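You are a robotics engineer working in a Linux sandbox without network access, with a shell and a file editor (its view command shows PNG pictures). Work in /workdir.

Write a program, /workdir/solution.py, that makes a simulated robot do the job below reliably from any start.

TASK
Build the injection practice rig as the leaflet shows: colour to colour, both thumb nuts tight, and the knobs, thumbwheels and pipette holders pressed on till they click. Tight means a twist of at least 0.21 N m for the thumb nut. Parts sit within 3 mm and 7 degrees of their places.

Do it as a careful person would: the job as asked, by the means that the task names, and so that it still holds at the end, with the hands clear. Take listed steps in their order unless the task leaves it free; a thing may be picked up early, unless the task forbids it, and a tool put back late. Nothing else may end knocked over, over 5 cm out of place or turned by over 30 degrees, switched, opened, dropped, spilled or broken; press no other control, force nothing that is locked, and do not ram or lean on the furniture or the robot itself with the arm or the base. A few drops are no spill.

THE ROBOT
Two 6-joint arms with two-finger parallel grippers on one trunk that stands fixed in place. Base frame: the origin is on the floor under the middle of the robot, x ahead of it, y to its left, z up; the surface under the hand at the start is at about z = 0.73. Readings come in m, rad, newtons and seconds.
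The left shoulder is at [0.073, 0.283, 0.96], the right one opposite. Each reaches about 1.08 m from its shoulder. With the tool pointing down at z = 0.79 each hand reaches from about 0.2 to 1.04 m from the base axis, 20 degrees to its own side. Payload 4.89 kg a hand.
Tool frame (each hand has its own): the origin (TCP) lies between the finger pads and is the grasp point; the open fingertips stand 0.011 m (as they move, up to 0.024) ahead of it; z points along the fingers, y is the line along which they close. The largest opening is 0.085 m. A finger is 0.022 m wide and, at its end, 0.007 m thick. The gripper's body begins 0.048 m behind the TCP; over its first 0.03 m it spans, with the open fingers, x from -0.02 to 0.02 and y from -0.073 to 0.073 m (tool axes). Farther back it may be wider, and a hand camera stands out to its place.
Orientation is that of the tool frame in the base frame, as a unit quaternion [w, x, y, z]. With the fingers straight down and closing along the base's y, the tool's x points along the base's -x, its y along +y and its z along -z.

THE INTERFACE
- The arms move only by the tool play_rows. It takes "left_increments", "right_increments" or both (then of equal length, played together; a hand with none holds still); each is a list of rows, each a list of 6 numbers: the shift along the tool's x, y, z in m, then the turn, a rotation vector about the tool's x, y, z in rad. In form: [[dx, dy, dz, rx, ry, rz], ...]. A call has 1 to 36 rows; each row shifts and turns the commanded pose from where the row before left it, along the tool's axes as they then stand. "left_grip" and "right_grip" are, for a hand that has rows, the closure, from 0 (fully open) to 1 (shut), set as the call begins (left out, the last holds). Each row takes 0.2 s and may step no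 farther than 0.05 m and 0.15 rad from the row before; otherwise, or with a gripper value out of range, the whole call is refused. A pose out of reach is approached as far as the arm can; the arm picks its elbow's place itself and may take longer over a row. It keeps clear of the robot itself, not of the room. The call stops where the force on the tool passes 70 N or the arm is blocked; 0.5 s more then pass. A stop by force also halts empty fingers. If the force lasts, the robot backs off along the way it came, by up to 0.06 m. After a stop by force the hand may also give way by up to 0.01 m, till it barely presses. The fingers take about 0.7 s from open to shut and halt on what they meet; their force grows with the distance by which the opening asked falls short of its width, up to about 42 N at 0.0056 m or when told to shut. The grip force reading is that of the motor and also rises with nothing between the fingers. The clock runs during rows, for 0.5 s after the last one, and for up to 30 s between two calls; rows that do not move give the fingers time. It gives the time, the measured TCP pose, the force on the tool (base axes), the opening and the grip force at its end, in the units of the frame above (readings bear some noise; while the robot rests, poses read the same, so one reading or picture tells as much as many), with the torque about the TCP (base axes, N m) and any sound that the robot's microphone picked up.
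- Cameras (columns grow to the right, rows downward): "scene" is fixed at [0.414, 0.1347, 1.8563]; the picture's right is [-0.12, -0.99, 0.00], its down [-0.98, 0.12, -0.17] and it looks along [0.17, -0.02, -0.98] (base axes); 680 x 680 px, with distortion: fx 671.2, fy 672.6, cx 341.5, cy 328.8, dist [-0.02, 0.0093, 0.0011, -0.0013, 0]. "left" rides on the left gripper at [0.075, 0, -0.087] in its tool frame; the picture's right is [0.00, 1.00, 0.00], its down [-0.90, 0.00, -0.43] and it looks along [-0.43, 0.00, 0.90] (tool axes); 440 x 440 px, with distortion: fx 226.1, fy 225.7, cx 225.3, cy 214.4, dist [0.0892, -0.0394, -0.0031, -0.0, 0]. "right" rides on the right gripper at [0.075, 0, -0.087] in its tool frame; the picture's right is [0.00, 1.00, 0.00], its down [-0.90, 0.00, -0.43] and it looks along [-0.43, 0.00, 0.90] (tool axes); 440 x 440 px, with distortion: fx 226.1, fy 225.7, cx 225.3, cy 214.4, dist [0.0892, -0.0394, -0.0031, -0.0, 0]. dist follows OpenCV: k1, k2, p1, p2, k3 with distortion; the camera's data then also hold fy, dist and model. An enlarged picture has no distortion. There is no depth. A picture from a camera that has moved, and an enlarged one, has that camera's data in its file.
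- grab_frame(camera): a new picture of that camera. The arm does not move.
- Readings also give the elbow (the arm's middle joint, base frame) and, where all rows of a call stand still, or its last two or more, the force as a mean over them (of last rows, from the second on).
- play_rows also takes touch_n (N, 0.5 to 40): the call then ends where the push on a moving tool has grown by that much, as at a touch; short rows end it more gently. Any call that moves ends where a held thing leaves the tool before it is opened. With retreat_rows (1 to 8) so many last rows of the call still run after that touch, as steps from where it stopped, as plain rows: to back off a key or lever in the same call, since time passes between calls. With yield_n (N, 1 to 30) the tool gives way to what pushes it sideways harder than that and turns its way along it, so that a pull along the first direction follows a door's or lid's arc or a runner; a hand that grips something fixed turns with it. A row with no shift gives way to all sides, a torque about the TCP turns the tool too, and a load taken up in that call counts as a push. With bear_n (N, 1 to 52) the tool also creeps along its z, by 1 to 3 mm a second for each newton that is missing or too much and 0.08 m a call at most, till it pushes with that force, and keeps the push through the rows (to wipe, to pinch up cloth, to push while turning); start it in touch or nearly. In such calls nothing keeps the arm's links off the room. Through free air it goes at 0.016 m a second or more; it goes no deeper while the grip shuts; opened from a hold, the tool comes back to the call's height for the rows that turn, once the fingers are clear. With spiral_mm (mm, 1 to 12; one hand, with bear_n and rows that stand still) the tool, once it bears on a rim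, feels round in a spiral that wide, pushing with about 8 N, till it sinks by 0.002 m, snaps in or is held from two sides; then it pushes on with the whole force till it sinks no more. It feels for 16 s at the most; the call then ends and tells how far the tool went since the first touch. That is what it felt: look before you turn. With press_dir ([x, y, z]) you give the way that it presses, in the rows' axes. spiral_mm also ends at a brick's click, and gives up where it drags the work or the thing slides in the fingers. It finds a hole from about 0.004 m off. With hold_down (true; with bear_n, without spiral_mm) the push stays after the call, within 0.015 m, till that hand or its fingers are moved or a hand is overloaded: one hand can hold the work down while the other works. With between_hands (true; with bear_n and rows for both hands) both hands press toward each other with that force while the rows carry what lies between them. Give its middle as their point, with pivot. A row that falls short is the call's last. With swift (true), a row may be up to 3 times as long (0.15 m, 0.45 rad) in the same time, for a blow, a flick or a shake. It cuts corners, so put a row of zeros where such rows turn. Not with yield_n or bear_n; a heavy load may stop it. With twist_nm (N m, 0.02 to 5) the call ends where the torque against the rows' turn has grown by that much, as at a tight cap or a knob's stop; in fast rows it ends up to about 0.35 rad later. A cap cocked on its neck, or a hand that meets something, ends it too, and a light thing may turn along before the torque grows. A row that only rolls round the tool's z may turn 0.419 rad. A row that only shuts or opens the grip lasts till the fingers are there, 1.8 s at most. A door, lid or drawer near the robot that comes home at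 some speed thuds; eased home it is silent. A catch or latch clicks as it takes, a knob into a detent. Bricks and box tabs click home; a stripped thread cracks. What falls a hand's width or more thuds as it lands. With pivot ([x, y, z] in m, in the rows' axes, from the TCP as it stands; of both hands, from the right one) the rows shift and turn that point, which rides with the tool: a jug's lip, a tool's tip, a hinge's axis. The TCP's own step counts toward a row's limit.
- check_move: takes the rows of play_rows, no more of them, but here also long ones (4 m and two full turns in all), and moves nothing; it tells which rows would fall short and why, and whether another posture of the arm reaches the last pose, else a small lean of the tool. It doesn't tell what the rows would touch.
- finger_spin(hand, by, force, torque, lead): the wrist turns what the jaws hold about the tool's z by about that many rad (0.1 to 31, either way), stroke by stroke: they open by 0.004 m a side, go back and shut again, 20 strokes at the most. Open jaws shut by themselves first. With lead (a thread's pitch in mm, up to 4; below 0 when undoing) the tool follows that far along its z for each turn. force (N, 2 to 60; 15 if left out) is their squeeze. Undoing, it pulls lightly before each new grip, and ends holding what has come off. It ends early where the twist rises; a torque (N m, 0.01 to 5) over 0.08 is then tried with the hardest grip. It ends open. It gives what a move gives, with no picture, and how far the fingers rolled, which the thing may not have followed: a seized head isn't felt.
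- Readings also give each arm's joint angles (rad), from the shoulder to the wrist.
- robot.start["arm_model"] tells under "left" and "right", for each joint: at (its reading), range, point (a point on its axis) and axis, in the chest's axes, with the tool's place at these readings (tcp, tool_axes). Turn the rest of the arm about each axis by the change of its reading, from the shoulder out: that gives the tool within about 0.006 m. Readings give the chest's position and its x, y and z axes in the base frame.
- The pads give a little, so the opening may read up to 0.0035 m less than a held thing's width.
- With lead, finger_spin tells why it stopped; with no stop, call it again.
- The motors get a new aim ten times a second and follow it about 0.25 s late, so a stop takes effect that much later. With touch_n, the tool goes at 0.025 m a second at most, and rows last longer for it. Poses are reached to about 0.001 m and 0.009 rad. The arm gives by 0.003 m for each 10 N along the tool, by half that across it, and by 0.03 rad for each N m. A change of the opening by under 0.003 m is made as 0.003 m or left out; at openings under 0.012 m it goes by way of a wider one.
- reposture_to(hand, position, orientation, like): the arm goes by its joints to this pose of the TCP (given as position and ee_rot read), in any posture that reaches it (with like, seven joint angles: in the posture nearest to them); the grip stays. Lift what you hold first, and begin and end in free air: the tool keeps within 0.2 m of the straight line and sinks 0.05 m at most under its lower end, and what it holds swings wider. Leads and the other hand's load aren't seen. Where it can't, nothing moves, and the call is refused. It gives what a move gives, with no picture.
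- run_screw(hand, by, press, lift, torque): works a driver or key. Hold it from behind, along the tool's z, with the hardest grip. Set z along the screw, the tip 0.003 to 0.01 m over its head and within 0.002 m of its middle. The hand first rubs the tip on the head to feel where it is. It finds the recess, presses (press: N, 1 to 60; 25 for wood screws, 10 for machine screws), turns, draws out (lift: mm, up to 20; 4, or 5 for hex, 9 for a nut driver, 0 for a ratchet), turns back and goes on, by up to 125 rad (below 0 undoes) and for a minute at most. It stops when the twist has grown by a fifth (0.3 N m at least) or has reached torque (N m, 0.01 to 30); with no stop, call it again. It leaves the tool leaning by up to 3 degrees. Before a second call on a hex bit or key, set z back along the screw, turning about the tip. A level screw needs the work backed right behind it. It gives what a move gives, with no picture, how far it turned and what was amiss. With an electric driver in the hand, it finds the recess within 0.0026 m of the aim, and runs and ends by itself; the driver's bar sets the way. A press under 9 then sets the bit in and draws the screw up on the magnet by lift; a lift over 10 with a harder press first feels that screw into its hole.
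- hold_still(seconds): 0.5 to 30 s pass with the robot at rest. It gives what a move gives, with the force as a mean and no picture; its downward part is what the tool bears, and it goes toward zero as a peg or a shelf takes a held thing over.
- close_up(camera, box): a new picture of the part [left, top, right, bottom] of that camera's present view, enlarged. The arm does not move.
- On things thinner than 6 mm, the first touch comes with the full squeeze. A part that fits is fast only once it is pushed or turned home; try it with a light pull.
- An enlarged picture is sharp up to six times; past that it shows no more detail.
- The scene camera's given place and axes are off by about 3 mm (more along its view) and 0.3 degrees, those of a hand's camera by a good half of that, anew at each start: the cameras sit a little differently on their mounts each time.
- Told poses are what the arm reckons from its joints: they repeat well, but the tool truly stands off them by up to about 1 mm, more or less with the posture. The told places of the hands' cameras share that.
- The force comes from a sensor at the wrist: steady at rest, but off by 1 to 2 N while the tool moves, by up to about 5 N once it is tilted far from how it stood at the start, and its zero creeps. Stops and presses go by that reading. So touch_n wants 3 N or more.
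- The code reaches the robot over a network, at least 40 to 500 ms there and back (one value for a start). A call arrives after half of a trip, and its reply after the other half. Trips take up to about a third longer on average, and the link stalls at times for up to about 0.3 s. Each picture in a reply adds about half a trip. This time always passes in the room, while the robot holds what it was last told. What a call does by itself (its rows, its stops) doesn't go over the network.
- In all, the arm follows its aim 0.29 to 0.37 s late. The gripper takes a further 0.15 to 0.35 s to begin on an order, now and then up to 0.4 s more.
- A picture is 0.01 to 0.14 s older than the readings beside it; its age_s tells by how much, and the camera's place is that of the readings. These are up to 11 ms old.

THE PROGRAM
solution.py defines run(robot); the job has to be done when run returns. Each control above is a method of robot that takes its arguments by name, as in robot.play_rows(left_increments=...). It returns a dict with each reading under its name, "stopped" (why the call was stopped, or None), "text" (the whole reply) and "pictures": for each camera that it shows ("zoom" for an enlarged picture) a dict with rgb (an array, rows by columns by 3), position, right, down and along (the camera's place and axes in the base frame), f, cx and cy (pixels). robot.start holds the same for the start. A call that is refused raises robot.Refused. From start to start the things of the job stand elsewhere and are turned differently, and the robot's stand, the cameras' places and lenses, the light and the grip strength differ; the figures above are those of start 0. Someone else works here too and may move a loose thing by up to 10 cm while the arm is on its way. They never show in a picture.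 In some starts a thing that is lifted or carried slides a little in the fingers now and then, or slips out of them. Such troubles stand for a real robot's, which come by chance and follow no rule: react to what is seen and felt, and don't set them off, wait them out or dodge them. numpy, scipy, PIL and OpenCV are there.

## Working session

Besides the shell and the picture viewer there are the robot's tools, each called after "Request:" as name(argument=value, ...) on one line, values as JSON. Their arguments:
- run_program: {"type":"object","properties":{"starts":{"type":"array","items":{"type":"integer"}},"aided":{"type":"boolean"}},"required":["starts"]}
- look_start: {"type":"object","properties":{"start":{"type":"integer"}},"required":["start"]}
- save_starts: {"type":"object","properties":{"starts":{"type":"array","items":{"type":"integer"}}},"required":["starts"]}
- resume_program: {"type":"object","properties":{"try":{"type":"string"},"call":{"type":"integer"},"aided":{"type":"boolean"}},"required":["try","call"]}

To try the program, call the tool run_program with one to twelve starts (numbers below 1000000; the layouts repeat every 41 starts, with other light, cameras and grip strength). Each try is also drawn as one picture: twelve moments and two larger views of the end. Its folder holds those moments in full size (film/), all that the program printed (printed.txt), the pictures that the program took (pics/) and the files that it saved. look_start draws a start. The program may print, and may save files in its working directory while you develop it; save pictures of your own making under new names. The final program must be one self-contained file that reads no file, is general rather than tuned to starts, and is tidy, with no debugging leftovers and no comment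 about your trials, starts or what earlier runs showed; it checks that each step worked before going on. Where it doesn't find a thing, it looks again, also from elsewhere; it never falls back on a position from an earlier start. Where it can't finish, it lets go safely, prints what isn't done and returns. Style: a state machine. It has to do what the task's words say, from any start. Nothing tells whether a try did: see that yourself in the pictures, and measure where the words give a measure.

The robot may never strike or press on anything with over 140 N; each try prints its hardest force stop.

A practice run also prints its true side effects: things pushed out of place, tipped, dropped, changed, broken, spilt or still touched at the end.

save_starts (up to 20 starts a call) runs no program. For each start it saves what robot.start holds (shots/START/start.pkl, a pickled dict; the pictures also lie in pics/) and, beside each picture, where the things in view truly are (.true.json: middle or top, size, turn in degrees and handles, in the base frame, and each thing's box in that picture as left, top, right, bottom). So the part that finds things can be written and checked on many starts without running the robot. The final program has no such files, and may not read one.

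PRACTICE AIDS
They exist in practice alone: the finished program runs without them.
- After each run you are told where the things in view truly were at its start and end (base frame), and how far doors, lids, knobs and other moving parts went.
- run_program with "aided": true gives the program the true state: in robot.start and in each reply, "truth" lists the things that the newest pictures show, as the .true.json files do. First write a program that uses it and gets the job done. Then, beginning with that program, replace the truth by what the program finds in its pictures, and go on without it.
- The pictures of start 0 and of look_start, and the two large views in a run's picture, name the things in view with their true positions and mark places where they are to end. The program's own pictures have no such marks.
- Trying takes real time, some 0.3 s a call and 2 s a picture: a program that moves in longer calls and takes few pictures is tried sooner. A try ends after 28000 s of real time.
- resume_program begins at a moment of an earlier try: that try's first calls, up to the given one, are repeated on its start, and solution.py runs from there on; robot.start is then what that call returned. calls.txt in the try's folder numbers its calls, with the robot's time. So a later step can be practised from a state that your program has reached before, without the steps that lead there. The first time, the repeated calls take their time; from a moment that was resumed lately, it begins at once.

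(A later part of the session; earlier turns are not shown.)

Request:
run_program(starts=[0,1,2,12], aided=true)

```text
start 0: the program ran to its end; ended at 1451 s after 594 calls; force stops 0; side effects: none; picture: runs/029_start0/film.png
truly, at the start (base frame, m): injection rig base middle [0.556, 0.124, 0.776], turned -170.0 degrees; riser block middle [0.636, 0.416, 0.737], turned -133.0 degrees; teal coarse drive middle [0.876, 0.516, 0.745], turned 113.0 degrees; fine drive middle [0.637, 0.528, 0.739], turned 169.0 degrees; gold holder arm middle [0.511, 0.306, 0.74], turned -152.0 degrees; teal injector barrel middle [0.56, 0.442, 0.757], turned -168.0 degrees; riser block middle [0.617, -0.043, 0.737], turned -84.0 degrees; red coarse drive middle [0.436, -0.054, 0.745], turned 40.0 degrees; fine drive middle [0.686, -0.08, 0.739], turned 6.0 degrees; gold holder arm middle [0.43, -0.181, 0.74], turned -164.0 degrees; red injector barrel middle [0.754, -0.034, 0.757], turned 33.0 degrees; round stage insert middle [0.761, 0.382, 0.737], turned -70.0 degrees; practice dish middle [0.886, -0.147, 0.736], turned 93.0 degrees; thumb nut middle [0.903, 0.437, 0.738], turned 42.0 degrees; blue drive knob middle [0.575, 0.545, 0.739], turned 71.0 degrees; black injector thumbwheel middle [0.682, 0.321, 0.738], turned 147.0 degrees
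truly, at the end (base frame, m): injection rig base middle [0.556, 0.124, 0.776], turned -170.0 degrees; riser block middle [0.69, 0.118, 0.753], turned -171.0 degrees; teal coarse drive middle [0.688, 0.135, 0.775], turned -169.0 degrees; fine drive middle [0.69, 0.118, 0.791], turned -171.0 degrees; gold holder arm middle [0.679, 0.116, 0.81], turned -170.0 degrees; teal injector barrel middle [0.618, 0.178, 0.773], turned -107.0 degrees; riser block middle [0.434, 0.07, 0.753], turned 11.0 degrees; red coarse drive middle [0.43, 0.087, 0.775], turned -169.0 degrees; fine drive middle [0.435, 0.071, 0.791], turned 11.0 degrees; gold holder arm middle [0.445, 0.072, 0.81], turned 7.0 degrees; red injector barrel middle [0.48, 0.153, 0.773], turned 26.0 degrees; round stage insert middle [0.562, 0.095, 0.756], turned 169.0 degrees; practice dish middle [0.562, 0.095, 0.765], turned 24.0 degrees; thumb nut middle [0.7, 0.12, 0.82], turned 8.0 degrees; blue drive knob middle [0.693, 0.155, 0.791], turned -96.0 degrees; black injector thumbwheel middle [0.618, 0.178, 0.8], turned -123.0 degrees
The rig is built.

start 1: the program ran to its end; ended at 1204 s after 532 calls; force stops 0; side effects: none; picture: runs/029_start1/film.png
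truly, at the start (base frame, m): injection rig base middle [0.62, 0.281, 0.776], turned -85.0 degrees; riser block middle [0.441, 0.307, 0.737], turned 151.0 degrees; teal coarse drive middle [0.422, 0.485, 0.745], turned -163.0 degrees; fine drive middle [0.468, 0.222, 0.739], turned -29.0 degrees; gold holder arm middle [0.889, 0.618, 0.74], turned 129.0 degrees; teal injector barrel middle [0.674, 0.495, 0.757], turned -106.0 degrees; riser block middle [0.629, -0.013, 0.737], turned 24.0 degrees; red coarse drive middle [0.469, 0.058, 0.745], turned -70.0 degrees; fine drive middle [0.839, -0.024, 0.739], turned 46.0 degrees; gold holder arm middle [0.441, -0.047, 0.74], turned -83.0 degrees; red injector barrel middle [0.55, 0.042, 0.757], turned 162.0 degrees; round stage insert middle [0.457, 0.604, 0.737], turned 37.0 degrees; practice dish middle [0.711, -0.046, 0.736], turned -173.0 degrees; thumb nut middle [0.747, 0.505, 0.738], turned 108.0 degrees; blue drive knob middle [0.594, 0.582, 0.739], turned -160.0 degrees; black injector thumbwheel middle [0.698, 0.577, 0.738], turned 174.0 degrees
truly, at the end (base frame, m): injection rig base middle [0.617, 0.283, 0.776], turned -84.0 degrees; riser block middle [0.632, 0.416, 0.753], turned -84.0 degrees; teal coarse drive middle [0.616, 0.415, 0.775], turned -84.0 degrees; fine drive middle [0.633, 0.415, 0.791], turned -81.0 degrees; gold holder arm middle [0.634, 0.405, 0.81], turned -81.0 degrees; teal injector barrel middle [0.568, 0.347, 0.773], turned -17.0 degrees; riser block middle [0.662, 0.157, 0.753], turned 97.0 degrees; red coarse drive middle [0.645, 0.155, 0.775], turned -84.0 degrees; fine drive middle [0.662, 0.158, 0.791], turned 97.0 degrees; gold holder arm middle [0.66, 0.169,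 0.81], turned 96.0 degrees; red injector barrel middle [0.584, 0.209, 0.773], turned -24.0 degrees; round stage insert middle [0.647, 0.286, 0.756], turned 161.0 degrees; practice dish middle [0.646, 0.285, 0.765], turned -79.0 degrees; thumb nut middle [0.631, 0.425, 0.82], turned 167.0 degrees; blue drive knob middle [0.596, 0.422, 0.791], turned -179.0 degrees; black injector thumbwheel middle [0.568, 0.347, 0.8], turned -142.0 degrees
The rig is built.

start 2: the program ran to its end; ended at 1108 s after 491 calls; force stops 0; side effects: none; picture: runs/029_start2/film.png
truly, at the start (base frame, m): injection rig base middle [0.668, 0.139, 0.776], turned -91.0 degrees; riser block middle [0.773, 0.336, 0.737], turned -83.0 degrees; teal coarse drive middle [0.662, 0.491, 0.745], turned 1.0 degrees; fine drive middle [0.517, 0.537, 0.739], turned 161.0 degrees; gold holder arm middle [0.507, 0.392, 0.74], turned -169.0 degrees; teal injector barrel middle [0.724, 0.479, 0.757], turned -163.0 degrees; riser block middle [0.513, 0.203, 0.737], turned -74.0 degrees; red coarse drive middle [0.527, 0.028, 0.745], turned -81.0 degrees; fine drive middle [0.654, -0.133, 0.739], turned -3.0 degrees; gold holder arm middle [0.475, -0.19, 0.74], turned 44.0 degrees; red injector barrel middle [0.737, -0.121, 0.757], turned 73.0 degrees; round stage insert middle [0.883, 0.406, 0.737], turned 179.0 degrees; practice dish middle [0.797, -0.124, 0.736], turned 16.0 degrees; thumb nut middle [0.705, 0.364, 0.738], turned -124.0 degrees; blue drive knob middle [0.787, 0.516, 0.739], turned 110.0 degrees; black injector thumbwheel middle [0.434, 0.184, 0.738], turned -114.0 degrees
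truly, at the end (base frame, m): injection rig base middle [0.667, 0.14, 0.776], turned -91.0 degrees; riser block middle [0.698, 0.269, 0.753], turned -91.0 degrees; teal coarse drive middle [0.682, 0.271, 0.775], turned -91.0 degrees; fine drive middle [0.698, 0.269, 0.791], turned -91.0 degrees; gold holder arm middle [0.698, 0.259, 0.81], turned -90.0 degrees; teal injector barrel middle [0.626, 0.21, 0.773], turned -106.0 degrees; riser block middle [0.696, 0.009, 0.753], turned 89.0 degrees; red coarse drive middle [0.679, 0.008, 0.775], turned -90.0 degrees; fine drive middle [0.695, 0.009, 0.791], turned 89.0 degrees; gold holder arm middle [0.696, 0.02, 0.81], turned 89.0 degrees; red injector barrel middle [0.625, 0.069, 0.773], turned -174.0 degrees; round stage insert middle [0.697, 0.139, 0.756], turned 155.0 degrees; practice dish middle [0.697, 0.14, 0.765], turned -37.0 degrees; thumb nut middle [0.698, 0.279, 0.82], turned 7.0 degrees; blue drive knob middle [0.663, 0.28, 0.791], turned 36.0 degrees; black injector thumbwheel middle [0.626, 0.21, 0.8], turned 36.0 degrees
The rig is built.

start 12: the program ran to its end; ended at 1172 s after 516 calls; force stops 0; side effects: none; picture: runs/029_start12/film.png
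truly, at the start (base frame, m): injection rig base middle [0.766, 0.056, 0.776], turned -97.0 degrees; riser block middle [0.95, 0.288, 0.737], turned 79.0 degrees; teal coarse drive middle [0.911, 0.214, 0.745], turned 4.0 degrees; fine drive middle [0.549, 0.25, 0.739], turned 39.0 degrees; gold holder arm middle [0.644, 0.425, 0.74], turned 152.0 degrees; teal injector barrel middle [0.613, 0.085, 0.757], turned -81.0 degrees; riser block middle [0.596, -0.089, 0.737], turned -41.0 degrees; red coarse drive middle [0.993, -0.267, 0.745], turned -63.0 degrees; fine drive middle [0.688, -0.244, 0.739], turned -61.0 degrees; gold holder arm middle [0.505, -0.115, 0.74], turned 74.0 degrees; red injector barrel middle [0.646, 0.007, 0.757], turned 103.0 degrees; round stage insert middle [1.08, 0.294, 0.737], turned -80.0 degrees; practice dish middle [0.883, -0.152, 0.736], turned -84.0 degrees; thumb nut middle [0.69, 0.325, 0.738], turned 74.0 degrees; blue drive knob middle [0.806, 0.292, 0.739], turned 23.0 degrees; black injector thumbwheel middle [0.75, 0.284, 0.738], turned 76.0 degrees
truly, at the end (base frame, m): injection rig base middle [0.767, 0.056, 0.776], turned -97.0 degrees; riser block middle [0.811, 0.182, 0.753], turned -97.0 degrees; teal coarse drive middle [0.794, 0.185, 0.775], turned -97.0 degrees; fine drive middle [0.811, 0.182, 0.791], turned -97.0 degrees; gold holder arm middle [0.809, 0.171, 0.81], turned -97.0 degrees; teal injector barrel middle [0.733, 0.13, 0.773], turned -64.0 degrees; riser block middle [0.781, -0.076, 0.753], turned 83.0 degrees; red coarse drive middle [0.765, -0.076, 0.775], turned -96.0 degrees; fine drive middle [0.782, -0.077, 0.791], turned 86.0 degrees; gold holder arm middle [0.782, -0.065, 0.81],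 turned 87.0 degrees; red injector barrel middle [0.717, -0.009, 0.773], turned -67.0 degrees; round stage insert middle [0.796, 0.052, 0.756], turned 29.0 degrees; practice dish middle [0.796, 0.051, 0.765], turned -35.0 degrees; thumb nut middle [0.812, 0.192, 0.82], turned 164.0 degrees; blue drive knob middle [0.776, 0.196, 0.791], turned 46.0 degrees; black injector thumbwheel middle [0.733, 0.13, 0.8], turned 136.0 degrees
The rig is built.
```

```bash
cd /workdir && ls runs | tail -20 && wc -l src/*.py && ls runs/029_start0 && cat build.sh && cat dev/hook.py
```

```text
016_start3
017_start11
017_start5
017_start7
017_start9
018_start3
019_start3
020_start3
021_start3
022_start3
023_start3
024_start3
025_start3
026_start3
027_start3
028_start3
029_start0
029_start1
029_start12
029_start2
    87 src/10_geom.py
   107 src/20_shape.py
   204 src/25_kit.py
   333 src/30_vision.py
   126 src/35_find.py
   201 src/40_arm.py
   125 src/50_room.py
   236 src/55_plan.py
   563 src/60_job.py
  1982 total
calls.txt
film
film.png
moves.txt
pics
printed.txt
solution.py
states.txt
t003_0.jpg
t005_0.jpg
t006_0.jpg
t008_0.jpg
t009_0.jpg
t009_1.jpg
t009_2.jpg
t010_0.jpg
t010_1.jpg
t010_2.jpg
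t011_0.jpg
t011_1.jpg
t011_2.jpg
t012_0.jpg
t012_1.jpg
t012_2.jpg
t013_0.jpg
t013_1.jpg
t013_2.jpg
t014_0.jpg
t014_1.jpg
t014_2.jpg
t015_0.jpg
t015_1.jpg
t015_2.jpg
t016_0.jpg
t016_1.jpg
t016_2.jpg
t017_0.jpg
t017_1.jpg
t017_2.jpg
t019_0.jpg
t021_0.jpg
t022_0.jpg
t023_0.jpg
t025_0.jpg
t027_0.jpg
t029_0.jpg
t030_0.jpg
t032_0.jpg
t032_1.jpg
t032_2.jpg
t033_0.jpg
t033_1.jpg
t033_2.jpg
t034_0.jpg
t034_1.jpg
t034_2.jpg
t035_0.jpg
t035_1.jpg
t035_2.jpg
t037_0.jpg
t039_0.jpg
t040_0.jpg
t042_0.jpg
t044_0.jpg
t047_0.jpg
t047_1.jpg
t047_2.jpg
t048_0.jpg
t048_1.jpg
t048_2.jpg
t050_0.jpg
t052_0.jpg
t053_0.jpg
t055_0.jpg
t057_0.jpg
t059_0.jpg
t060_0.jpg
t062_0.jpg
t064_0.jpg
t068_0.jpg
t070_0.jpg
t071_0.jpg
t073_0.jpg
t075_0.jpg
t078_0.jpg
t078_1.jpg
t078_2.jpg
t079_0.jpg
t079_1.jpg
t079_2.jpg
t081_0.jpg
t083_0.jpg
t084_0.jpg
t086_0.jpg
t088_0.jpg
t090_0.jpg
t091_0.jpg
t093_0.jpg
t095_0.jpg
t097_0.jpg
t098_0.jpg
t100_0.jpg
t102_0.jpg
t104_0.jpg
t105_0.jpg
t116_0.jpg
t118_0.jpg
t120_0.jpg
t121_0.jpg
t134_0.jpg
t136_0.jpg
t138_0.jpg
t139_0.jpg
t140_0.jpg
t143_0.jpg
t145_0.jpg
t147_0.jpg
t148_0.jpg
t149_0.jpg
t152_0.jpg
t154_0.jpg
t156_0.jpg
t157_0.jpg
t158_0.jpg
t161_0.jpg
t163_0.jpg
t165_0.jpg
t166_0.jpg
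t167_0.jpg
t170_0.jpg
t172_0.jpg
t174_0.jpg
t175_0.jpg
t177_0.jpg
t178_0.jpg
t178_1.jpg
t178_2.jpg
t179_0.jpg
t179_1.jpg
t179_2.jpg
t180_0.jpg
t180_1.jpg
t180_2.jpg
t181_0.jpg
t181_1.jpg
t181_2.jpg
t182_0.jpg
t182_1.jpg
t182_2.jpg
t183_0.jpg
t183_1.jpg
t183_2.jpg
t185_0.jpg
t187_0.jpg
t188_0.jpg
t190_0.jpg
t192_0.jpg
t194_0.jpg
t195_0.jpg
t196_0.jpg
t199_0.jpg
t201_0.jpg
t203_0.jpg
t204_0.jpg
t205_0.jpg
t208_0.jpg
trace.txt
#!/bin/bash
cd /workdir; cat src/*.py "$@" > solution.py; python -m py_compile solution.py


import pickle, time, traceback, os
_LOG = open('trace.txt', 'w'); _CALLS = open('moves.txt', 'w'); _N = [0, 0]; _T0 = time.time()
def _fmt(v):
    if isinstance(v, np.ndarray): return '[' + ' '.join((f'{x:.2f}' if abs(v).max() < 1.01 and len(v) == 3 else f'{x:.1f}') for x in v.ravel()) + ']'
    if isinstance(v, float): return f'{v:.2f}'
    return str(v).replace('\n', ' | ')
def _overlay(view, shape, frame, blockers, size=440):
    im = cv2.resize(np.clip(view.image, 0, 255).astype(np.uint8)[:, :, ::-1], (size, size)); k = size / view.size
    s = view.edges(shape, frame, 0.0006, blockers) if frame is not None else None
    if s:
        for p, c in zip(view.project(s[0])[0], s[3]):
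            cv2.circle(im, tuple((((p + 0.5) * k - 0.5) * 16).astype(int).tolist()), 14, (0, 255, 0) if c > 0.4 else (255, 0, 255), -1, cv2.LINE_AA, 4)
    return im
def _trace(self, tag, views=(), found=None, shape=None, blockers=(), shift=None, **k):
    _N[0] += 1
    out = f'  {_N[0]:3d} {tag}'
    if tag == 'survey':
        out += ' ' + ' '.join(f'{kd.name[:9]}:' + ','.join([f'{m.merit:.2f}'[2:] for m, k2 in found if k2 is kd and m.merit > 0.45][:5]) for kd in dict.fromkeys(f[1] for f in found))
        out += '\n      ' + ' '.join(_fmt(untwist(inv(self.room.things[1].frame) @ t.frame) / np.repeat([MM, DEG], 3)) for t in self.room.things[2:4])
    elif found is not None: out += ' merit ' + ' '.join(f'{f.merit:.2f}/{f.extent:.0f}' for f in found[:1])
    if tag in ('examine', 'search') and found:
        alt = next((q for q in found if q.frame[:3, 2] @ found[0].frame[:3, 2] < 0.9), None)
        out += f' ev {found[0].evidence:.1f} alt {alt.evidence if alt else 0:.1f} at {_fmt((found[0].centre - BENCH_Z * UP) * 100)}'
    if 'lie' in k: k['lie'] = k['lie'][2, :3]
    if tag == 'plan':
        g = self.grasp
        out += ' none' if g is None else f' {self.thing.kind.name} {g.arm.name} w{g.width*1000:.0f} o{g.opening*1000:.0f} ang {np.round(np.array(tool_angles(self.thing.frame @ g.tool))/DEG)} tcp {np.round(g.tool[:3,3]*1000)}' + ('' if g.spot is None else f' RELAY up {np.round(g.spot[2,:3],1)}')
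    if shift is not None: out += ' shift ' + _fmt(shift / np.repeat([MM, DEG], 3))
    if tag == 'gripped': out += f' {self.arm.opening*1000:.1f}'
    out += ''.join(f' {a}={_fmt(b)}' for a, b in k.items())
    print(out, file=_LOG, flush=True)
    for i, v in enumerate(views):
        im = _overlay(v, shape or self.thing.kind.shape, found[0].frame if found else None, blockers)
        cv2.putText(im, f'{_N[0]} {tag}', (3, 14), 0, 0.5, (0, 255, 255), 1)
        cv2.imwrite(f't{_N[0]:03d}_{i}.jpg', im, [cv2.IMWRITE_JPEG_QUALITY, 90])
Job.trace = _trace
class _Spy:
    def __init__(s, robot): s.__dict__.update(r=robot, start=robot.start, Refused=robot.Refused, t=0.0)
    def __getattr__(s, name):
        def call(**k):
            r = getattr(s.r, name)(**k); _N[1] += 1; s.__dict__['t'] = r.get('t', s.t)
            if name == 'play_rows' and os.environ.get('X', '1'):
                h = 'left' if 'left_increments' in k else 'right'; print(_N[1], h, len(k[h + '_increments']), {a: b for a, b in k.items() if 'incr' not in a}, r[h + '_position'], r[h + '_ee_rot'], r[h + '_wrist_force'], r[h + '_width'], r['t'], r['stopped'], file=_CALLS, flush=True)
            snd = [l for l in r['text'].split('\n') if 'sound' in l or 'heard' in l]
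            if snd or (r.get('stopped') and 'as much as was asked' not in r['stopped'] and 'it sank and' not in r['stopped']): print(f'      !! call {_N[1]}: {str(r.get("stopped")).split("; the comm")[0]} {snd}', file=_LOG, flush=True)
            return r
        return call
import io, zlib, base64
_KINDS = {k.name: k for v in list(globals().values()) for k in (v.values() if isinstance(v, dict) and v is not globals() else [v]) if isinstance(k, Kind)}
class _P(pickle.Pickler):
    def persistent_id(s, o):
        if isinstance(o, Kind): return 'kind', o.name
        if isinstance(o, _Spy): return 'robot', 0
        if isinstance(o, type) and o.__name__ in ('Job', 'Arm', 'Thing', 'Room', 'Step', 'Grasp', 'Pinch'): return 'cls', o.__name__
def _load(data, robot):
    class U(pickle.Unpickler):
        def persistent_load(s, p): return {'kind': lambda: _KINDS[p[1]], 'robot': lambda: robot, 'cls': lambda: globals()[p[1]]}[p[0]]()
    return U(io.BytesIO(zlib.decompress(data))).load()
_STATES = open('states.txt', 'w')
def _wrap(name):
    f = getattr(Job, name)
    def g(self):
        b = io.BytesIO(); _P(b).dump(self)
        print(_N[1], name, (self.step.name if self.step else '-').replace(' ', '_'), base64.b64encode(zlib.compress(b.getvalue())).decode(), file=_STATES, flush=True)
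        if name == 'next_step':
            nxt = next((s.name for s in self.steps if not (s.thing and s.thing.seated)), None)
            if nxt != _N[-1]: _N.append(nxt); print(f'== call {_N[1]} t={self.robot.t:.0f} cpu={time.process_time():.0f} real={time.time()-_T0:.0f}', nxt, file=_LOG, flush=True)
            if _STOP and nxt and _STOP in nxt: return None
        if time.time() - _T0 > _LIMIT or os.path.exists('/workdir/tmp/halt'): print('TIME', file=_LOG); return None
        return f(self)
    g.__name__ = name; setattr(Job, name, g)
for _n in _STATE_NAMES if '_STATE_NAMES' in globals() else 'survey next_step plan approach take search set_down carry align insert drag push back_out press screw tighten release verify regroup inspect give_up finish'.split(): _wrap(_n)
_LIMIT = 5400; _RESUME = None; _STOP = None; _PATCH = None
def run(robot):
    global _T0
    robot.start['t']; _T0 = time.time()
    try:
        spy = _Spy(robot)
        if _RESUME:
            _N[1] = _RESUME[0]; job = _load(base64.b64decode(_RESUME[2]), spy)
            fresh = {s.name: s for s in leaflet_steps()}
            for s in job.steps: s.place = fresh[s.name].place
            if _PATCH: _PATCH(job)
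            job.run(getattr(job, _RESUME[1]))
        else: Job(spy).run()
    except Exception:
        traceback.print_exc(file=_LOG); print(traceback.format_exc()[-600:])
    _LOG.flush()
```

```bash
cd /workdir && cat src/60_job.py
```

```text
# ---------------------------------------------------------------- the job

class Step:
    """One part of the leaflet: its kind, the step that it stands on (None for the base) and its place on that."""

    def __init__(self, kind, side, support, x, y, z, yaw=0.0):
        self.kind, self.side, self.support = kind, side, support
        self.place = pose(x * MM, y * MM, z * MM, yaw)
        self.name = kind.name + (f" on the {side} side" if side else "")
        self.needs_fastening = kind is NUT or bool(kind.button)
        self.thing, self.is_fast = None, False
        self.tries, self.failed = collections.Counter(), []

    @property
    def is_done(self):
        return self.thing is not None and self.thing.seated


def leaflet_steps():
    insert = Step(INSERT, None, None, 0, 30, 19)
    rows = []
    for colour, s in SIDES.items():
        outward = 0 if s > 0 else np.pi
        coarse = Step(COARSE[colour], colour, None, 131 * s, 13, 29)
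        gold = Step(GOLD, colour, None, 119 * s, 30, 69, outward)
        barrel = Step(BARREL[colour], colour, None, 70 * s, -42, 15.5)
        rows.append([Step(RISER, colour, None, 130 * s, 30, 15, outward), coarse,
                     Step(FINE, colour, None, 130 * s, 30, 51, outward), gold,
                     Step(NUT, colour, None, 140 * s, 30, 81), Step(KNOB, colour, coarse, 9 * s, -19, 22),
                     Step(HOLDER[colour], colour, gold, -33, 0, 12, np.pi), barrel,
                     Step(WHEEL, colour, barrel, 0, 0, 46)])
    return [insert, Step(DISH, None, insert, 0, 0, 10), *itertools.chain(*zip(*rows))]


NUT_TWIST = 0.21
CLICK_FORCE = 50


class Job:
    """The state machine. Each state is a method that does one thing, checks it, and returns the next state."""

    def __init__(self, robot):
        self.robot = robot
        self.arms = [Arm(robot, "right"), Arm(robot, "left")]
        self.steps = leaflet_steps()
        self.arm, self.step = self.arms[0], self.steps[0]
        self.room = self.base = self.thing = self.grasp = self.held = None
        self.turn, self.inspections = 0.0, 0

    def run(self, state=None):
        state = state or self.look_round
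        while state:
            try:
                state = state()
            except (Trouble, self.robot.Refused) as trouble:
                self.trace('TROUBLE', why=trouble)
                if self.held is not None:
                    self.thing.frame = self.arm.tool @ self.held
                    if isinstance(trouble, Dropped):
                        self.held, self.thing.lost = None, True
                state = self.give_up if self.tried("trouble") > 14 else self.regroup

    # ------------------------------------------------------------ helpers

    def tried(self, what):
        """Counts one more try at something within this step."""
        self.step.tries[what] += 1
        return self.step.tries[what]

    def use(self, arm):
        """Makes this the working arm, with the other one out of its way."""
        for other in self.arms:
            if other is not arm and norm(other.tool[:3, 3] - other.rest[:3, 3]) > 0.02:
                self.arm = other
                self.travel(other.rest)
        self.arm = arm
        self.arms = sorted(self.arms, key=lambda other: other is not arm)

    def load(self):
        """Points of the held part in the tool frame, with room for it to sag."""
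        skin = apply(self.held, self.thing.kind.shape.skin)
        return np.vstack([skin, skin - 0.007 * self.arm.tool[2, :3]])

    def travel(self, goal, opening=None, lift=()):
        """Goes by a free way, after a slow lift if one is given."""
        arm = self.arm
        but, load = ((), None) if self.held is None else ([self.thing], self.load())
        if opening is not None and opening < arm.opening and self.room.clearance(arm, goal, arm.opening) < 0.01:
            arm.grip(opening)
        corners = self.room.route(arm, [arm.tool, *lift][-1], goal, max(opening or 0, arm.opening), but, load)
        arm.move(*lift, *corners, opening=opening, first_step=0.015 if lift else 0.048)
        if self.held is not None and arm.opening < self.grasp.width - 0.0035:
            raise Dropped("the fingers are empty")

    def view_from(self, target, distance, yaw, keep_yaw=0.3):
        """Brings a hand's camera over a target; tells whether one can get there."""
        for arm in self.arms:
            tool = self.room.viewpoint(arm, target, distance, yaw, keep_yaw)
            if tool is not None:
                self.use(arm)
                self.travel(tool, FULL_OPENING)
                return True
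        return False

    def seat(self, step):
        support = step.support
        if support is None:
            return self.base.frame @ step.place
        return (support.thing.frame if support.is_done else self.seat(support)) @ step.place

    def planner(self, thing):
        seat = self.seat(self.step) if thing is self.step.thing else None
        return Planner(self.room, self.arms, thing, seat, self.step.failed)

    def height_on_seat(self, step):
        """How far a part is from home, if it is in line with its seat."""
        off = inv(self.seat(step)) @ step.thing.frame
        in_line = norm(off[:2, 3]) < 0.0028 and lean_of(off) < 5 * DEG and (step.kind.is_round or abs(yaw_of(off)) < 5 * DEG)
        return off[2, 3] if in_line else np.inf

    def home(self):
        """The tool's pose that puts the held part on its seat."""
        seat = self.seat(self.step)
        return pose(*seat[:3, 3], yaw_of(seat) + self.turn) @ inv(self.held)

    def short(self):
        """How far the held part has yet to be lowered."""
        return (self.arm.tool @ self.held - self.seat(self.step))[2, 3] - self.step.kind.spare

    def shift_base(self, frame):
        change = frame @ inv(self.base.frame)
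        for thing in self.room.things:
            if thing.seated or thing is self.base:
                thing.frame = change @ thing.frame

    def let_go(self):
        """Opens the fingers and takes them out of the way."""
        arm, grasp = self.arm, self.grasp
        self.held = None
        arm.grip(grasp.width + (0.008 if grasp.spot is None else 0.012))
        arm.move(raised(arm.tool, HOVER), first_step=0.02)

    # ------------------------------------------------------------ states: taking stock

    def look_round(self):
        """Finds the bench, and with it the walls, and the leaflet, before anything moves."""
        size = len(self.robot.start["pictures"]["scene"]["rgb"])
        views = [View(self.robot.close_up(camera="scene", box=[0, 0, size, size])["pictures"]["zoom"])]
        views += [arm.look() for arm in self.arms]
        bench = find_bench(views)
        self.room = Room(bench, find_leaflet(views, bench))
        return self.survey

    def survey(self):
        """Looks over the whole bench, sets the hands' cameras right by the base, and gives each step its part."""
        room, views = self.room, []
        for arm in sorted(self.arms, key=lambda a: a.side):
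            self.use(arm)
            for x, y in itertools.product((0.18, 0.54), [0.36 + 0.22 * arm.side]):
                self.view_from(apply(room.bench, [x, y, 0]), 0.33, np.pi)
                for dx, dy in itertools.product((-0.09, 0.09), (-0.11, 0.11)):
                    views.append(self.arm.look_at(apply(room.bench, square((x + dx, y + dy, 0.01), 0.13))))
        bench = Survey(views, apply(room.bench, [0.36, 0.36, 0]), 0.46)
        self.base = Thing(BASE, bench.best(BASE))
        room.things = [self.base]
        for arm in self.arms:
            self.use(arm)
            close = [self.arm.look_at(self.base.surroundings(0)) for yaw in (110, 180, 250)
                     if self.view_from(self.base.centre, 0.22, yaw * DEG, 3) and self.arm is arm]
            self.base.frame = calibrate(arm, close, BASE.shape, self.base.frame)
            views += close
        room.leaflet = fit(views, LEAFLET.shape, room.leaflet, (5, 8, 0.1, 0.01, 0.01, 1), (8, 5, 3, 2))
        bench = Survey(views, bench.middle, bench.half)
        rack = Thing(RACK, bench.best(RACK, room.known()))
        room.things += [rack, *(Thing(kind, find_racked(views, kind, rack.frame)) for kind in HOLDER.values())]
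        wanted = collections.Counter(step.kind for step in self.steps if step.kind not in HOLDER.values())
        found = [(match, kind) for kind, count in wanted.items() for match in bench.matches(kind, count + 4, room.known())]
        for match, kind in sorted(found, key=lambda f: -f[0].merit):
            skin = apply(match.frame, kind.shape.skin)
            if wanted[kind] and match.merit > 0.45 and min(room.to_things(0.7 * skin + 0.3 * match.centre), room.to_fixtures(skin)) > 0:
                wanted[kind] -= 1
                room.things.append(Thing(kind, match.frame))
        room.things += [Thing(kind, pose(*bench.middle), lost=True) for kind in wanted.elements()]
        spare = list(room.things)
        for step in self.steps:
            step.thing = min((t for t in spare if t.kind is step.kind), key=lambda t: SIDES.get(step.side, 0) * t.frame[1, 3])
            spare.remove(step.thing)
        self.trace('survey', found=found, missing=[k.name for k in +wanted])
        return self.next_step

    def next_step(self):
        left = [step for step in self.steps if not step.is_done]
        if not left:
            return self.inspect
        self.step, self.thing = left[0], left[0].thing
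        if self.tried("step") > 24:
            return self.give_up
        return self.search if self.thing.lost else self.plan

    def search(self):
        """Seeks a part that is not where it was: round that place, and then patch by patch over the bench, twice."""
        room, thing, kind = self.room, self.thing, self.thing.kind
        last = np.array([*thing.centre[:2], BENCH_Z])
        patches = apply(room.bench, list(itertools.product(np.arange(0.1, 0.71, 0.2), np.arange(-0.3, 0.71, 0.2), [0])))
        patches = sorted((p for p in patches if apply(inv(room.leaflet), p)[0] < 0.03 or room.to_fixtures(p[None]) > 0.05),
                         key=lambda p: norm(p - last))
        for yaw, middle in itertools.product(tool_angles(self.arm.tool)[0] + np.array([0, 2]), [last, *patches]):
            views = [self.arm.look_at(square(middle + 0.02 * UP, 0.125)) for aim in ((0.06, 0, 0), (-0.1, 0.12, 0), (-0.1, -0.12, 0))
                     if self.view_from(middle + apply(pose(yaw=yaw), aim), 0.22, yaw)]
            matches = find_anyhow(views, kind, middle, 0.125, room.known()) if views else []
            self.trace('search', views=views, found=matches)
            for _ in range(3):
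                matches = [match for match in matches if match.merit > 0.42 and not room.is_taken(match.centre)]
                if matches and self.examine(matches[0].frame):
                    return self.next_step
                matches = [match for match in matches if norm(match.centre - matches[0].centre) > 0.025 and match.merit > 0.55]
        return self.give_up

    def examine(self, guess):
        """Looks closely, from three sides, at where the part may be; tells whether it is there."""
        thing, kind, known = self.thing, self.thing.kind, self.room.known(self.thing)
        centre, yaw = apply(guess, kind.shape.middle), tool_angles(self.arm.tool)[0]
        extent = min(norm(kind.shape.skin - kind.shape.middle, axis=1).max(), 0.05) + 0.018
        views = [self.arm.look_at(square(centre, extent)) for turn in (0, 110, -110) if self.view_from(centre, 0.08, yaw + turn * DEG, 1)]
        matches = find_anyhow(views, kind, centre, 0.02, known, [guess]) if views else []
        matches = [match for match in matches if not self.room.is_taken(match.centre, thing)]
        thing.lost = not matches or matches[0].merit < 0.58 or matches[0].extent < 40
        if not thing.lost:
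            thing.frame = settled(views, kind, matches[0], known)
        self.trace('examine', views=views, found=matches, blockers=known, lie=thing.frame)
        return not thing.lost

    # ------------------------------------------------------------ states: fetching a part

    def plan(self):
        """Chooses how to take the part, or else a neighbour that is in the way."""
        step, thing = self.step, self.thing
        height = self.height_on_seat(step)
        if height < 0.0025 and (step.is_fast or step.tries["press"] > 1 or not step.needs_fastening):
            return self.accept
        if step.kind.button and height < step.kind.spare + 0.002 and self.tried("press") < 3:
            return self.press
        planner = self.planner(thing)
        self.grasp = planner.direct(thing.frame) or planner.relay()
        skin = apply(thing.frame, thing.kind.shape.skin)
        gaps = {s.thing: s.kind.shape.distance(apply(inv(s.thing.frame), skin)) for s in self.steps
                if not (s.is_done or s.thing.lost or s is step)}
        for other in sorted(gaps, key=gaps.get):
            if self.grasp is None and gaps[other] < 0.03:
                self.thing, self.grasp = other, self.planner(other).relay()
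        self.trace('plan')
        if self.grasp:
            return self.approach
        return self.drag if self.tried("drag") < 7 else self.give_up

    def drag(self):
        """Draws the part out of a tight place with the fingertips."""
        thing = self.thing = self.step.thing
        found = self.planner(thing).drag()
        self.trace('drag', way=found and found[2], ang=found and np.array(tool_angles(found[1])) / DEG)
        if found:
            arm, tool, way = found
            self.use(arm)
            self.travel(raised(tool, 0.025), 0)
            arm.feel(0.031, 4)
            start = arm.tool
            arm.bear(6, [start] * 2 + arm.course(start, pose(*way) @ start, 0.006))
            self.trace('dragged', shift=untwist(inv(tool) @ start), force=arm.force)
            thing.frame = pose(*(arm.tool - start)[:2, 3]) @ thing.frame
            arm.move(raised(arm.tool, 0.03), first_step=0.015)
        self.examine(thing.frame)
        return self.next_step

    def approach(self):
        """Goes over the part and looks whether it still lies there."""
        thing, grasp, kind = self.thing, self.grasp, self.thing.kind
        self.use(grasp.arm)
        self.step.failed.append(thing.frame @ grasp.tool)
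        self.travel(grasp.backed(thing.frame, HOVER), grasp.opening)
        self.step.failed.pop()
        views = [self.arm.look_at(thing.surroundings(0.012))]
        matches = find_near(views, kind, thing.frame, 0.02, self.room.known(thing))
        self.trace('approach', views=views, found=matches, blockers=self.room.known(thing))
        if matches[0].merit < 0.55:
            thing.lost = matches[0].merit < 0.3 or not self.examine(matches[0].frame)
            if thing.lost or self.tried("doubt") % 2:
                return self.next_step
            matches[0].frame = thing.frame
        frame = matches[0].frame
        if kind.is_round:
            turn = yaw_of(inv(frame) @ thing.frame)
            grasp.turn_in_part(wrap(6 * turn) / 6)
            frame = frame @ pose(yaw=turn - wrap(6 * turn) / 6)
        thing.frame = frame
        off = untwist(inv(self.arm.tool) @ grasp.backed(frame, HOVER))
        is_as_planned = norm(off[:3]) < 0.008 and norm(off[3:]) < 0.2 and self.planner(thing).way_in(grasp, frame)
        return self.take if is_as_planned else self.next_step

    def take(self):
        arm, grasp, thing = self.arm, self.grasp, self.thing
        tool = thing.frame @ grasp.tool
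        self.step.failed.append(tool)
        tips = apply(tool, hand_shape(round(grasp.opening / MM)).skin) @ grasp.way
        clear = min((apply(thing.frame, thing.kind.shape.hulls[0]) @ grasp.way).max() - tips.min() + 0.004, HOVER)
        arm.move(grasp.backed(thing.frame, clear))
        left = arm.feel((arm.tool[:3, 3] - tool[:3, 3]) @ grasp.way, 6, way=grasp.way)
        if left < 0.003:
            arm.grip(grasp.width - 0.0045 if thing.kind is DISH else 0)
        self.trace('gripped', left=left * 1000)
        if abs(arm.opening - grasp.width) > 0.003:
            thing.lost = True
            arm.grip(grasp.opening)
            arm.move(grasp.backed(thing.frame, HOVER), first_step=0.02)
            return self.search
        self.step.failed.pop()
        self.held = inv(twist(untwist(inv(tool) @ arm.tool) * (1, 0, 1, 0, 1, 0))) @ grasp.held
        self.step.is_fast, self.step.tries["press"] = False, 0
        if grasp.spot is not None:
            return self.set_down
        return self.screw if thing.kind is NUT and self.height_on_seat(self.step) < NUT.spare + 0.002 else self.carry

    def lift(self):
        """The way by which a part that was just taken gets clear of what is round it."""
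        arm, load = self.arm, self.load()
        poses = [arm.tool]
        for distance in np.arange(0.02, 0.13, 0.01):
            points, tool = apply(poses[-1], load), pose(*(distance * self.grasp.way)) @ arm.tool
            is_clear = min(self.room.to_things(points, [self.thing]), points[:, 2].min() - BENCH_Z) > 0.01
            if is_clear or arm.posture(tool) is None:
                break
            poses.append(tool)
        return poses[1:][-1:]

    def set_down(self):
        """Puts the part on a free spot of the bench."""
        grasp, thing = self.grasp, self.thing
        if grasp.spot is None:
            grasp.spot = self.planner(thing).free_spot(grasp)
        if grasp.spot is None:
            raise Trouble("there is no free spot")
        self.travel(raised(grasp.spot @ inv(grasp.held), 0.022), lift=self.lift())
        left = self.arm.feel(0.024, 4)
        self.trace('set down', left=left * 1000)
        thing.frame = grasp.spot
        self.let_go()
        return self.next_step

    # ------------------------------------------------------------ states: fitting a part

    def carry(self):
        """Brings the part over its seat; a little aside where it would hide the part that it goes on."""
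        ways = self.planner(self.thing).ways_on(self.arm, self.grasp.held, self.grasp.width + 0.008)
        if not ways:
            return self.set_down
        self.turn = ways[0][1]
        over = raised(self.seat(self.step) @ pose(yaw=self.turn) @ inv(self.held), self.step.kind.depth + 0.025)
        aside = pose(*-0.035 * over[:2, 0]) @ over
        if self.step.support and self.room.clearance(self.arm, aside, self.grasp.width, [self.thing], self.load()) > 0.01:
            over = aside
        self.travel(over, lift=self.lift())
        self.grasp.way = UP
        return self.align

    def align(self):
        """Measures, in the same pictures, how the part sits in the fingers and where its seat is."""
        arm, step, room = self.arm, self.step, self.room
        self.thing.frame = arm.tool @ self.held
        mouth = Thing(step.kind, raised(self.seat(step), step.kind.depth - step.kind.face))
        views = [arm.look_at(self.base.surroundings(0)),
                 arm.look_at(np.vstack([self.thing.surroundings(0.004), mouth.surroundings(0)]))]
        part = find_held(views[1:], step.kind, arm.tool, self.held)
        self.trace('in hand', views=views[1:], found=[part], shift=untwist(inv(arm.tool) @ part.frame @ inv(self.held)))
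        if part.merit < 0.45:
            return self.set_down
        self.thing.frame, self.held = part.frame, inv(arm.tool) @ part.frame
        base = refined(views, BASE, self.base.frame, (2, 2, 0.7, 0.1, 0.1, 0.7), room.known(self.base), (1.2, 0.8, 0.4, 0.3, 0.2))
        self.trace('base', views=views[:1], shape=BASE.shape, blockers=room.known(self.base), found=[base], shift=untwist(inv(self.base.frame) @ base.frame))
        if base.merit < 0.6:
            self.shift_base(Survey([*views, arm.look()], self.base.frame[:3, 3], 0.3).best(BASE))
            raise Trouble("the base has moved")
        self.shift_base(base.frame)
        if step.support:
            under = step.support.thing
            match = refined(views, under.kind, under.frame, (1, 1, 0.01, 0.01, 0.01, 1.5), room.known(under), (1.7, 1.2, 0.7, 0.5))
            self.trace('support', views=views[1:], shape=under.kind.shape, blockers=room.known(under), found=[match], shift=untwist(inv(under.frame) @ match.frame))
            if match.extent > 35 and match.merit > 0.6:
                under.frame = match.frame
            elif match.extent > 35 and match.merit < 0.35:
                under.seated, under.lost = False, True
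                return self.set_down
        return self.insert

    def insert(self):
        """Lowers the part by feel, and feels round for the way in wherever it stops short."""
        arm, kind, home = self.arm, self.step.kind, self.home()
        arm.move(raised(home, kind.depth + 0.016), raised(home, kind.depth + 0.004))
        arm.clicked = False
        arm.feel(self.short() + 0.003, 3.5, 0.022)
        shorts = [self.short()]
        while shorts[-1] > 0.002 and len(shorts) < 6 and (len(shorts) < 3 or shorts[-1] < shorts[-3] - 0.001):
            arm.bear(8, spiral_mm=2.5)
            shorts.append(self.short())
        self.trace('lowered', shorts=np.array(shorts) * 1000, shift=untwist(inv(home) @ arm.tool))
        if kind.button and shorts[-1] < 0.004:
            return self.push
        if shorts[-1] > 0.002:
            return self.back_out
        return self.screw if kind is NUT else self.release

    def push(self):
        """Pushes the held part straight down; where it neither clicks nor sinks, feels for the way in and pushes harder."""
        arm, bore = self.arm, apply(self.held, (self.step.kind.button[0], 0, 0))
        for force in (26, 31, 36):
            straight = pose(*(apply(arm.tool, bore) - apply(self.home(), bore))) @ self.home()
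            arm.bear(force, arm.course(arm.tool, straight, turn=0.03) + [straight] * 5)
            self.trace('pushed', short=self.short() * 1000, force=arm.force, shift=untwist(inv(self.home()) @ arm.tool))
            if arm.clicked or self.short() + self.step.kind.spare < 0.0035:
                return self.release
            arm.bear(8, spiral_mm=2.5)
        return self.back_out

    def back_out(self):
        """Draws the part off its seat for another go. Where it sticks, or was well on twice, lets go to see how it settles."""
        kind, misses = self.step.kind, self.tried("insert")
        left = self.short() + kind.spare
        if misses % 2 == 0 and left < kind.depth / 2:
            return self.release
        if self.arm.feel(max(kind.depth - left, 0) + 0.008, 7, 0, -UP) > 0.005:
            return self.release
        return self.carry if misses % 2 else self.set_down

    def screw(self):
        """Runs the nut down in strokes with a light grip, till it stiffens."""
        arm, width, seat = self.arm, self.grasp.width, self.seat(self.step)
        place = [*(arm.tool if self.held is None else arm.tool @ self.held)[:2, 3], seat[2, 3] + 0.005 + fingertip(width)]
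        first, last = self.room.free_arc(arm, place, width + 0.008, [self.thing])
        self.thing.frame, self.held, turned = seat, None, 0.0
        while turned < 70 and self.tried("stroke") < 90:
            begin = arm.posture(arm.tool, 0)[3]
            is_stiff = not arm.roll(max(last - begin, 0.01), bear_n=4, twist_nm=0.12)
            end = arm.posture(arm.tool, 0)[3]
            turned += end - begin
            self.trace('stroke', turned=turned, z=(arm.tool[2, 3] - place[2]) * 1000, torque=arm.torque[2])
            arm.grip(width + 0.008)
            begin = max(min(end, last - 0.7), first) if is_stiff else first
            arm.roll(begin - end, *[arm.rolled(place, begin)] * 2)
            if is_stiff:
                return self.tighten
            arm.grip(width - 0.0015)
        return self.release

    def tighten(self):
        """Turns the nut on in small steps with the hardest grip; two readings of the twist must show it tight."""
        arm, zero, twists = self.arm, self.arm.torque[2], [0, 0]
        arm.grip(0)
        while len(twists) < 16 and twists[-2] < NUT_TWIST + 0.08:
            arm.play([arm.tool @ pose(yaw=0.05)] * 3)
            twists = sorted([*twists, arm.torque[2] - zero])
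        self.step.is_fast = twists[-2] > NUT_TWIST + 0.04
        self.trace('tighten', twists=np.array(twists[2:]) * 100)
        return self.release if self.step.is_fast else self.screw

    def release(self):
        step = self.step
        if self.held is not None:
            self.thing.frame = self.seat(step) @ pose(yaw=self.turn)
            step.is_fast = self.arm.clicked
        self.let_go()
        return self.verify

    def verify(self):
        """Looks whether the part sits on its seat; in doubt, from more sides."""
        thing, known = self.thing, self.room.known(self.thing)
        views = [self.arm.look_at(thing.surroundings(0.008))]
        match = refined(views, thing.kind, thing.frame, (1.5, 1.5, 0.3, 0.5, 0.5, 3), known)
        self.trace('verify', views=views, blockers=known, found=[match], shift=untwist(inv(thing.frame) @ match.frame))
        thing.frame = match.frame
        if match.merit < 0.58 or self.height_on_seat(self.step) > 0.0025:
            self.examine(match.frame)
        return self.next_step

    def press(self):
        """Presses on the part with the fingertips till it clicks."""
        step, (x, z, opening) = self.step, self.step.kind.button
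        tools = [tool_pose((x, 0, z + fingertip(opening)), yaw) for yaw in (0, np.pi)]
        ways = [(cost + 0.5 * i, arm, self.seat(step) @ pose(yaw=turn) @ tool) for i, arm in enumerate(self.arms)
                for tool in tools for cost, turn in self.planner(self.thing).ways_on(arm, inv(tool), opening)]
        if not ways:
            raise Trouble("there is no room to press")
        _, arm, tool = min(ways, key=lambda way: way[0])
        self.use(arm)
        self.travel(raised(tool, 0.03))
        arm.grip(opening)
        arm.clicked = False
        left = arm.feel(0.034, 5)
        arm.bear(CLICK_FORCE, [arm.tool] * 6)
        self.trace('pressed', left=left * 1000, sank=(tool[2, 3] - arm.tool[2, 3]) * 1000, force=arm.force, clicked=arm.clicked)
        step.is_fast = arm.clicked
        arm.move(raised(tool, HOVER), first_step=0.02)
        arm.grip(2 * step.kind.half[1] + 0.008)
        return self.verify

    def accept(self):
        """The part is home and fast: from now on it belongs to the rig."""
        thing, seat = self.thing, self.seat(self.step)
        thing.frame = seat @ pose(yaw=yaw_of(inv(seat) @ thing.frame) if thing.kind.is_round else 0)
        thing.seated = True
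        return self.next_step

    # ------------------------------------------------------------ states: mishaps and the end

    def regroup(self):
        """Gets the hand into free air, and takes the job up again."""
        arm = self.arm
        if self.held is None:
            arm.grip(max(arm.opening + 0.006, self.grasp.opening if self.grasp else 0))
        if arm.tool[2, 3] < BENCH_Z + 0.16:
            arm.move(raised(arm.tool, 0.04), first_step=0.015)
        if self.step.thing is None:
            return self.survey if self.room else self.look_round
        if self.held is not None:
            return self.carry if self.grasp.spot is None and self.step.tries["trouble"] % 3 else self.set_down
        return self.search if self.thing.lost else self.next_step

    def inspect(self):
        """Looks once more at all that could have been knocked off since it went on."""
        self.inspections += 1
        loose = [step for step in self.steps if step.kind.depth < 0.02 and step.kind is not NUT]
        for side in (*SIDES, None) if self.inspections < 4 else ():
            group = [step.thing for step in loose if step.side == side]
            box = np.vstack([thing.surroundings(0.004) for thing in group])
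            views = [self.arm.look_at(box) for yaw in (150, 210) if self.view_from(box.mean(0), 0.14, yaw * DEG, 1)]
            for thing in group:
                match = refined(views, thing.kind, thing.frame, (1.5, 1.5, 1, 1, 1, 5), self.room.known(thing))
                self.trace('inspect ' + thing.kind.name, found=[match], shift=untwist(inv(thing.frame) @ match.frame))
                if match.merit < 0.45 and match.extent > 20:
                    thing.seated, thing.lost = False, True
        return self.finish if all(step.is_done for step in self.steps) else self.next_step

    def give_up(self):
        """Puts down what is held, on the bench if it can, or else on what is under it."""
        if self.held is not None:
            with contextlib.suppress(Trouble, self.robot.Refused):
                self.set_down()
        if self.held is not None:
            with contextlib.suppress(Trouble, self.robot.Refused):
                self.arm.feel(self.arm.tool[2, 3] - BENCH_Z, 4)
                self.let_go()
        return self.finish

    def finish(self):
        if self.room:
            with contextlib.suppress(Trouble, self.robot.Refused):
                self.use(None)
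        left = [step.name for step in self.steps if not step.is_done]
        left += [step.name + " (pressed, but no click)" for step in self.steps if step.is_done and step.needs_fastening and not step.is_fast]
        print("Not done: " + ", ".join(left) if left else "The rig is built.")


def run(robot):
    Job(robot).run()
```

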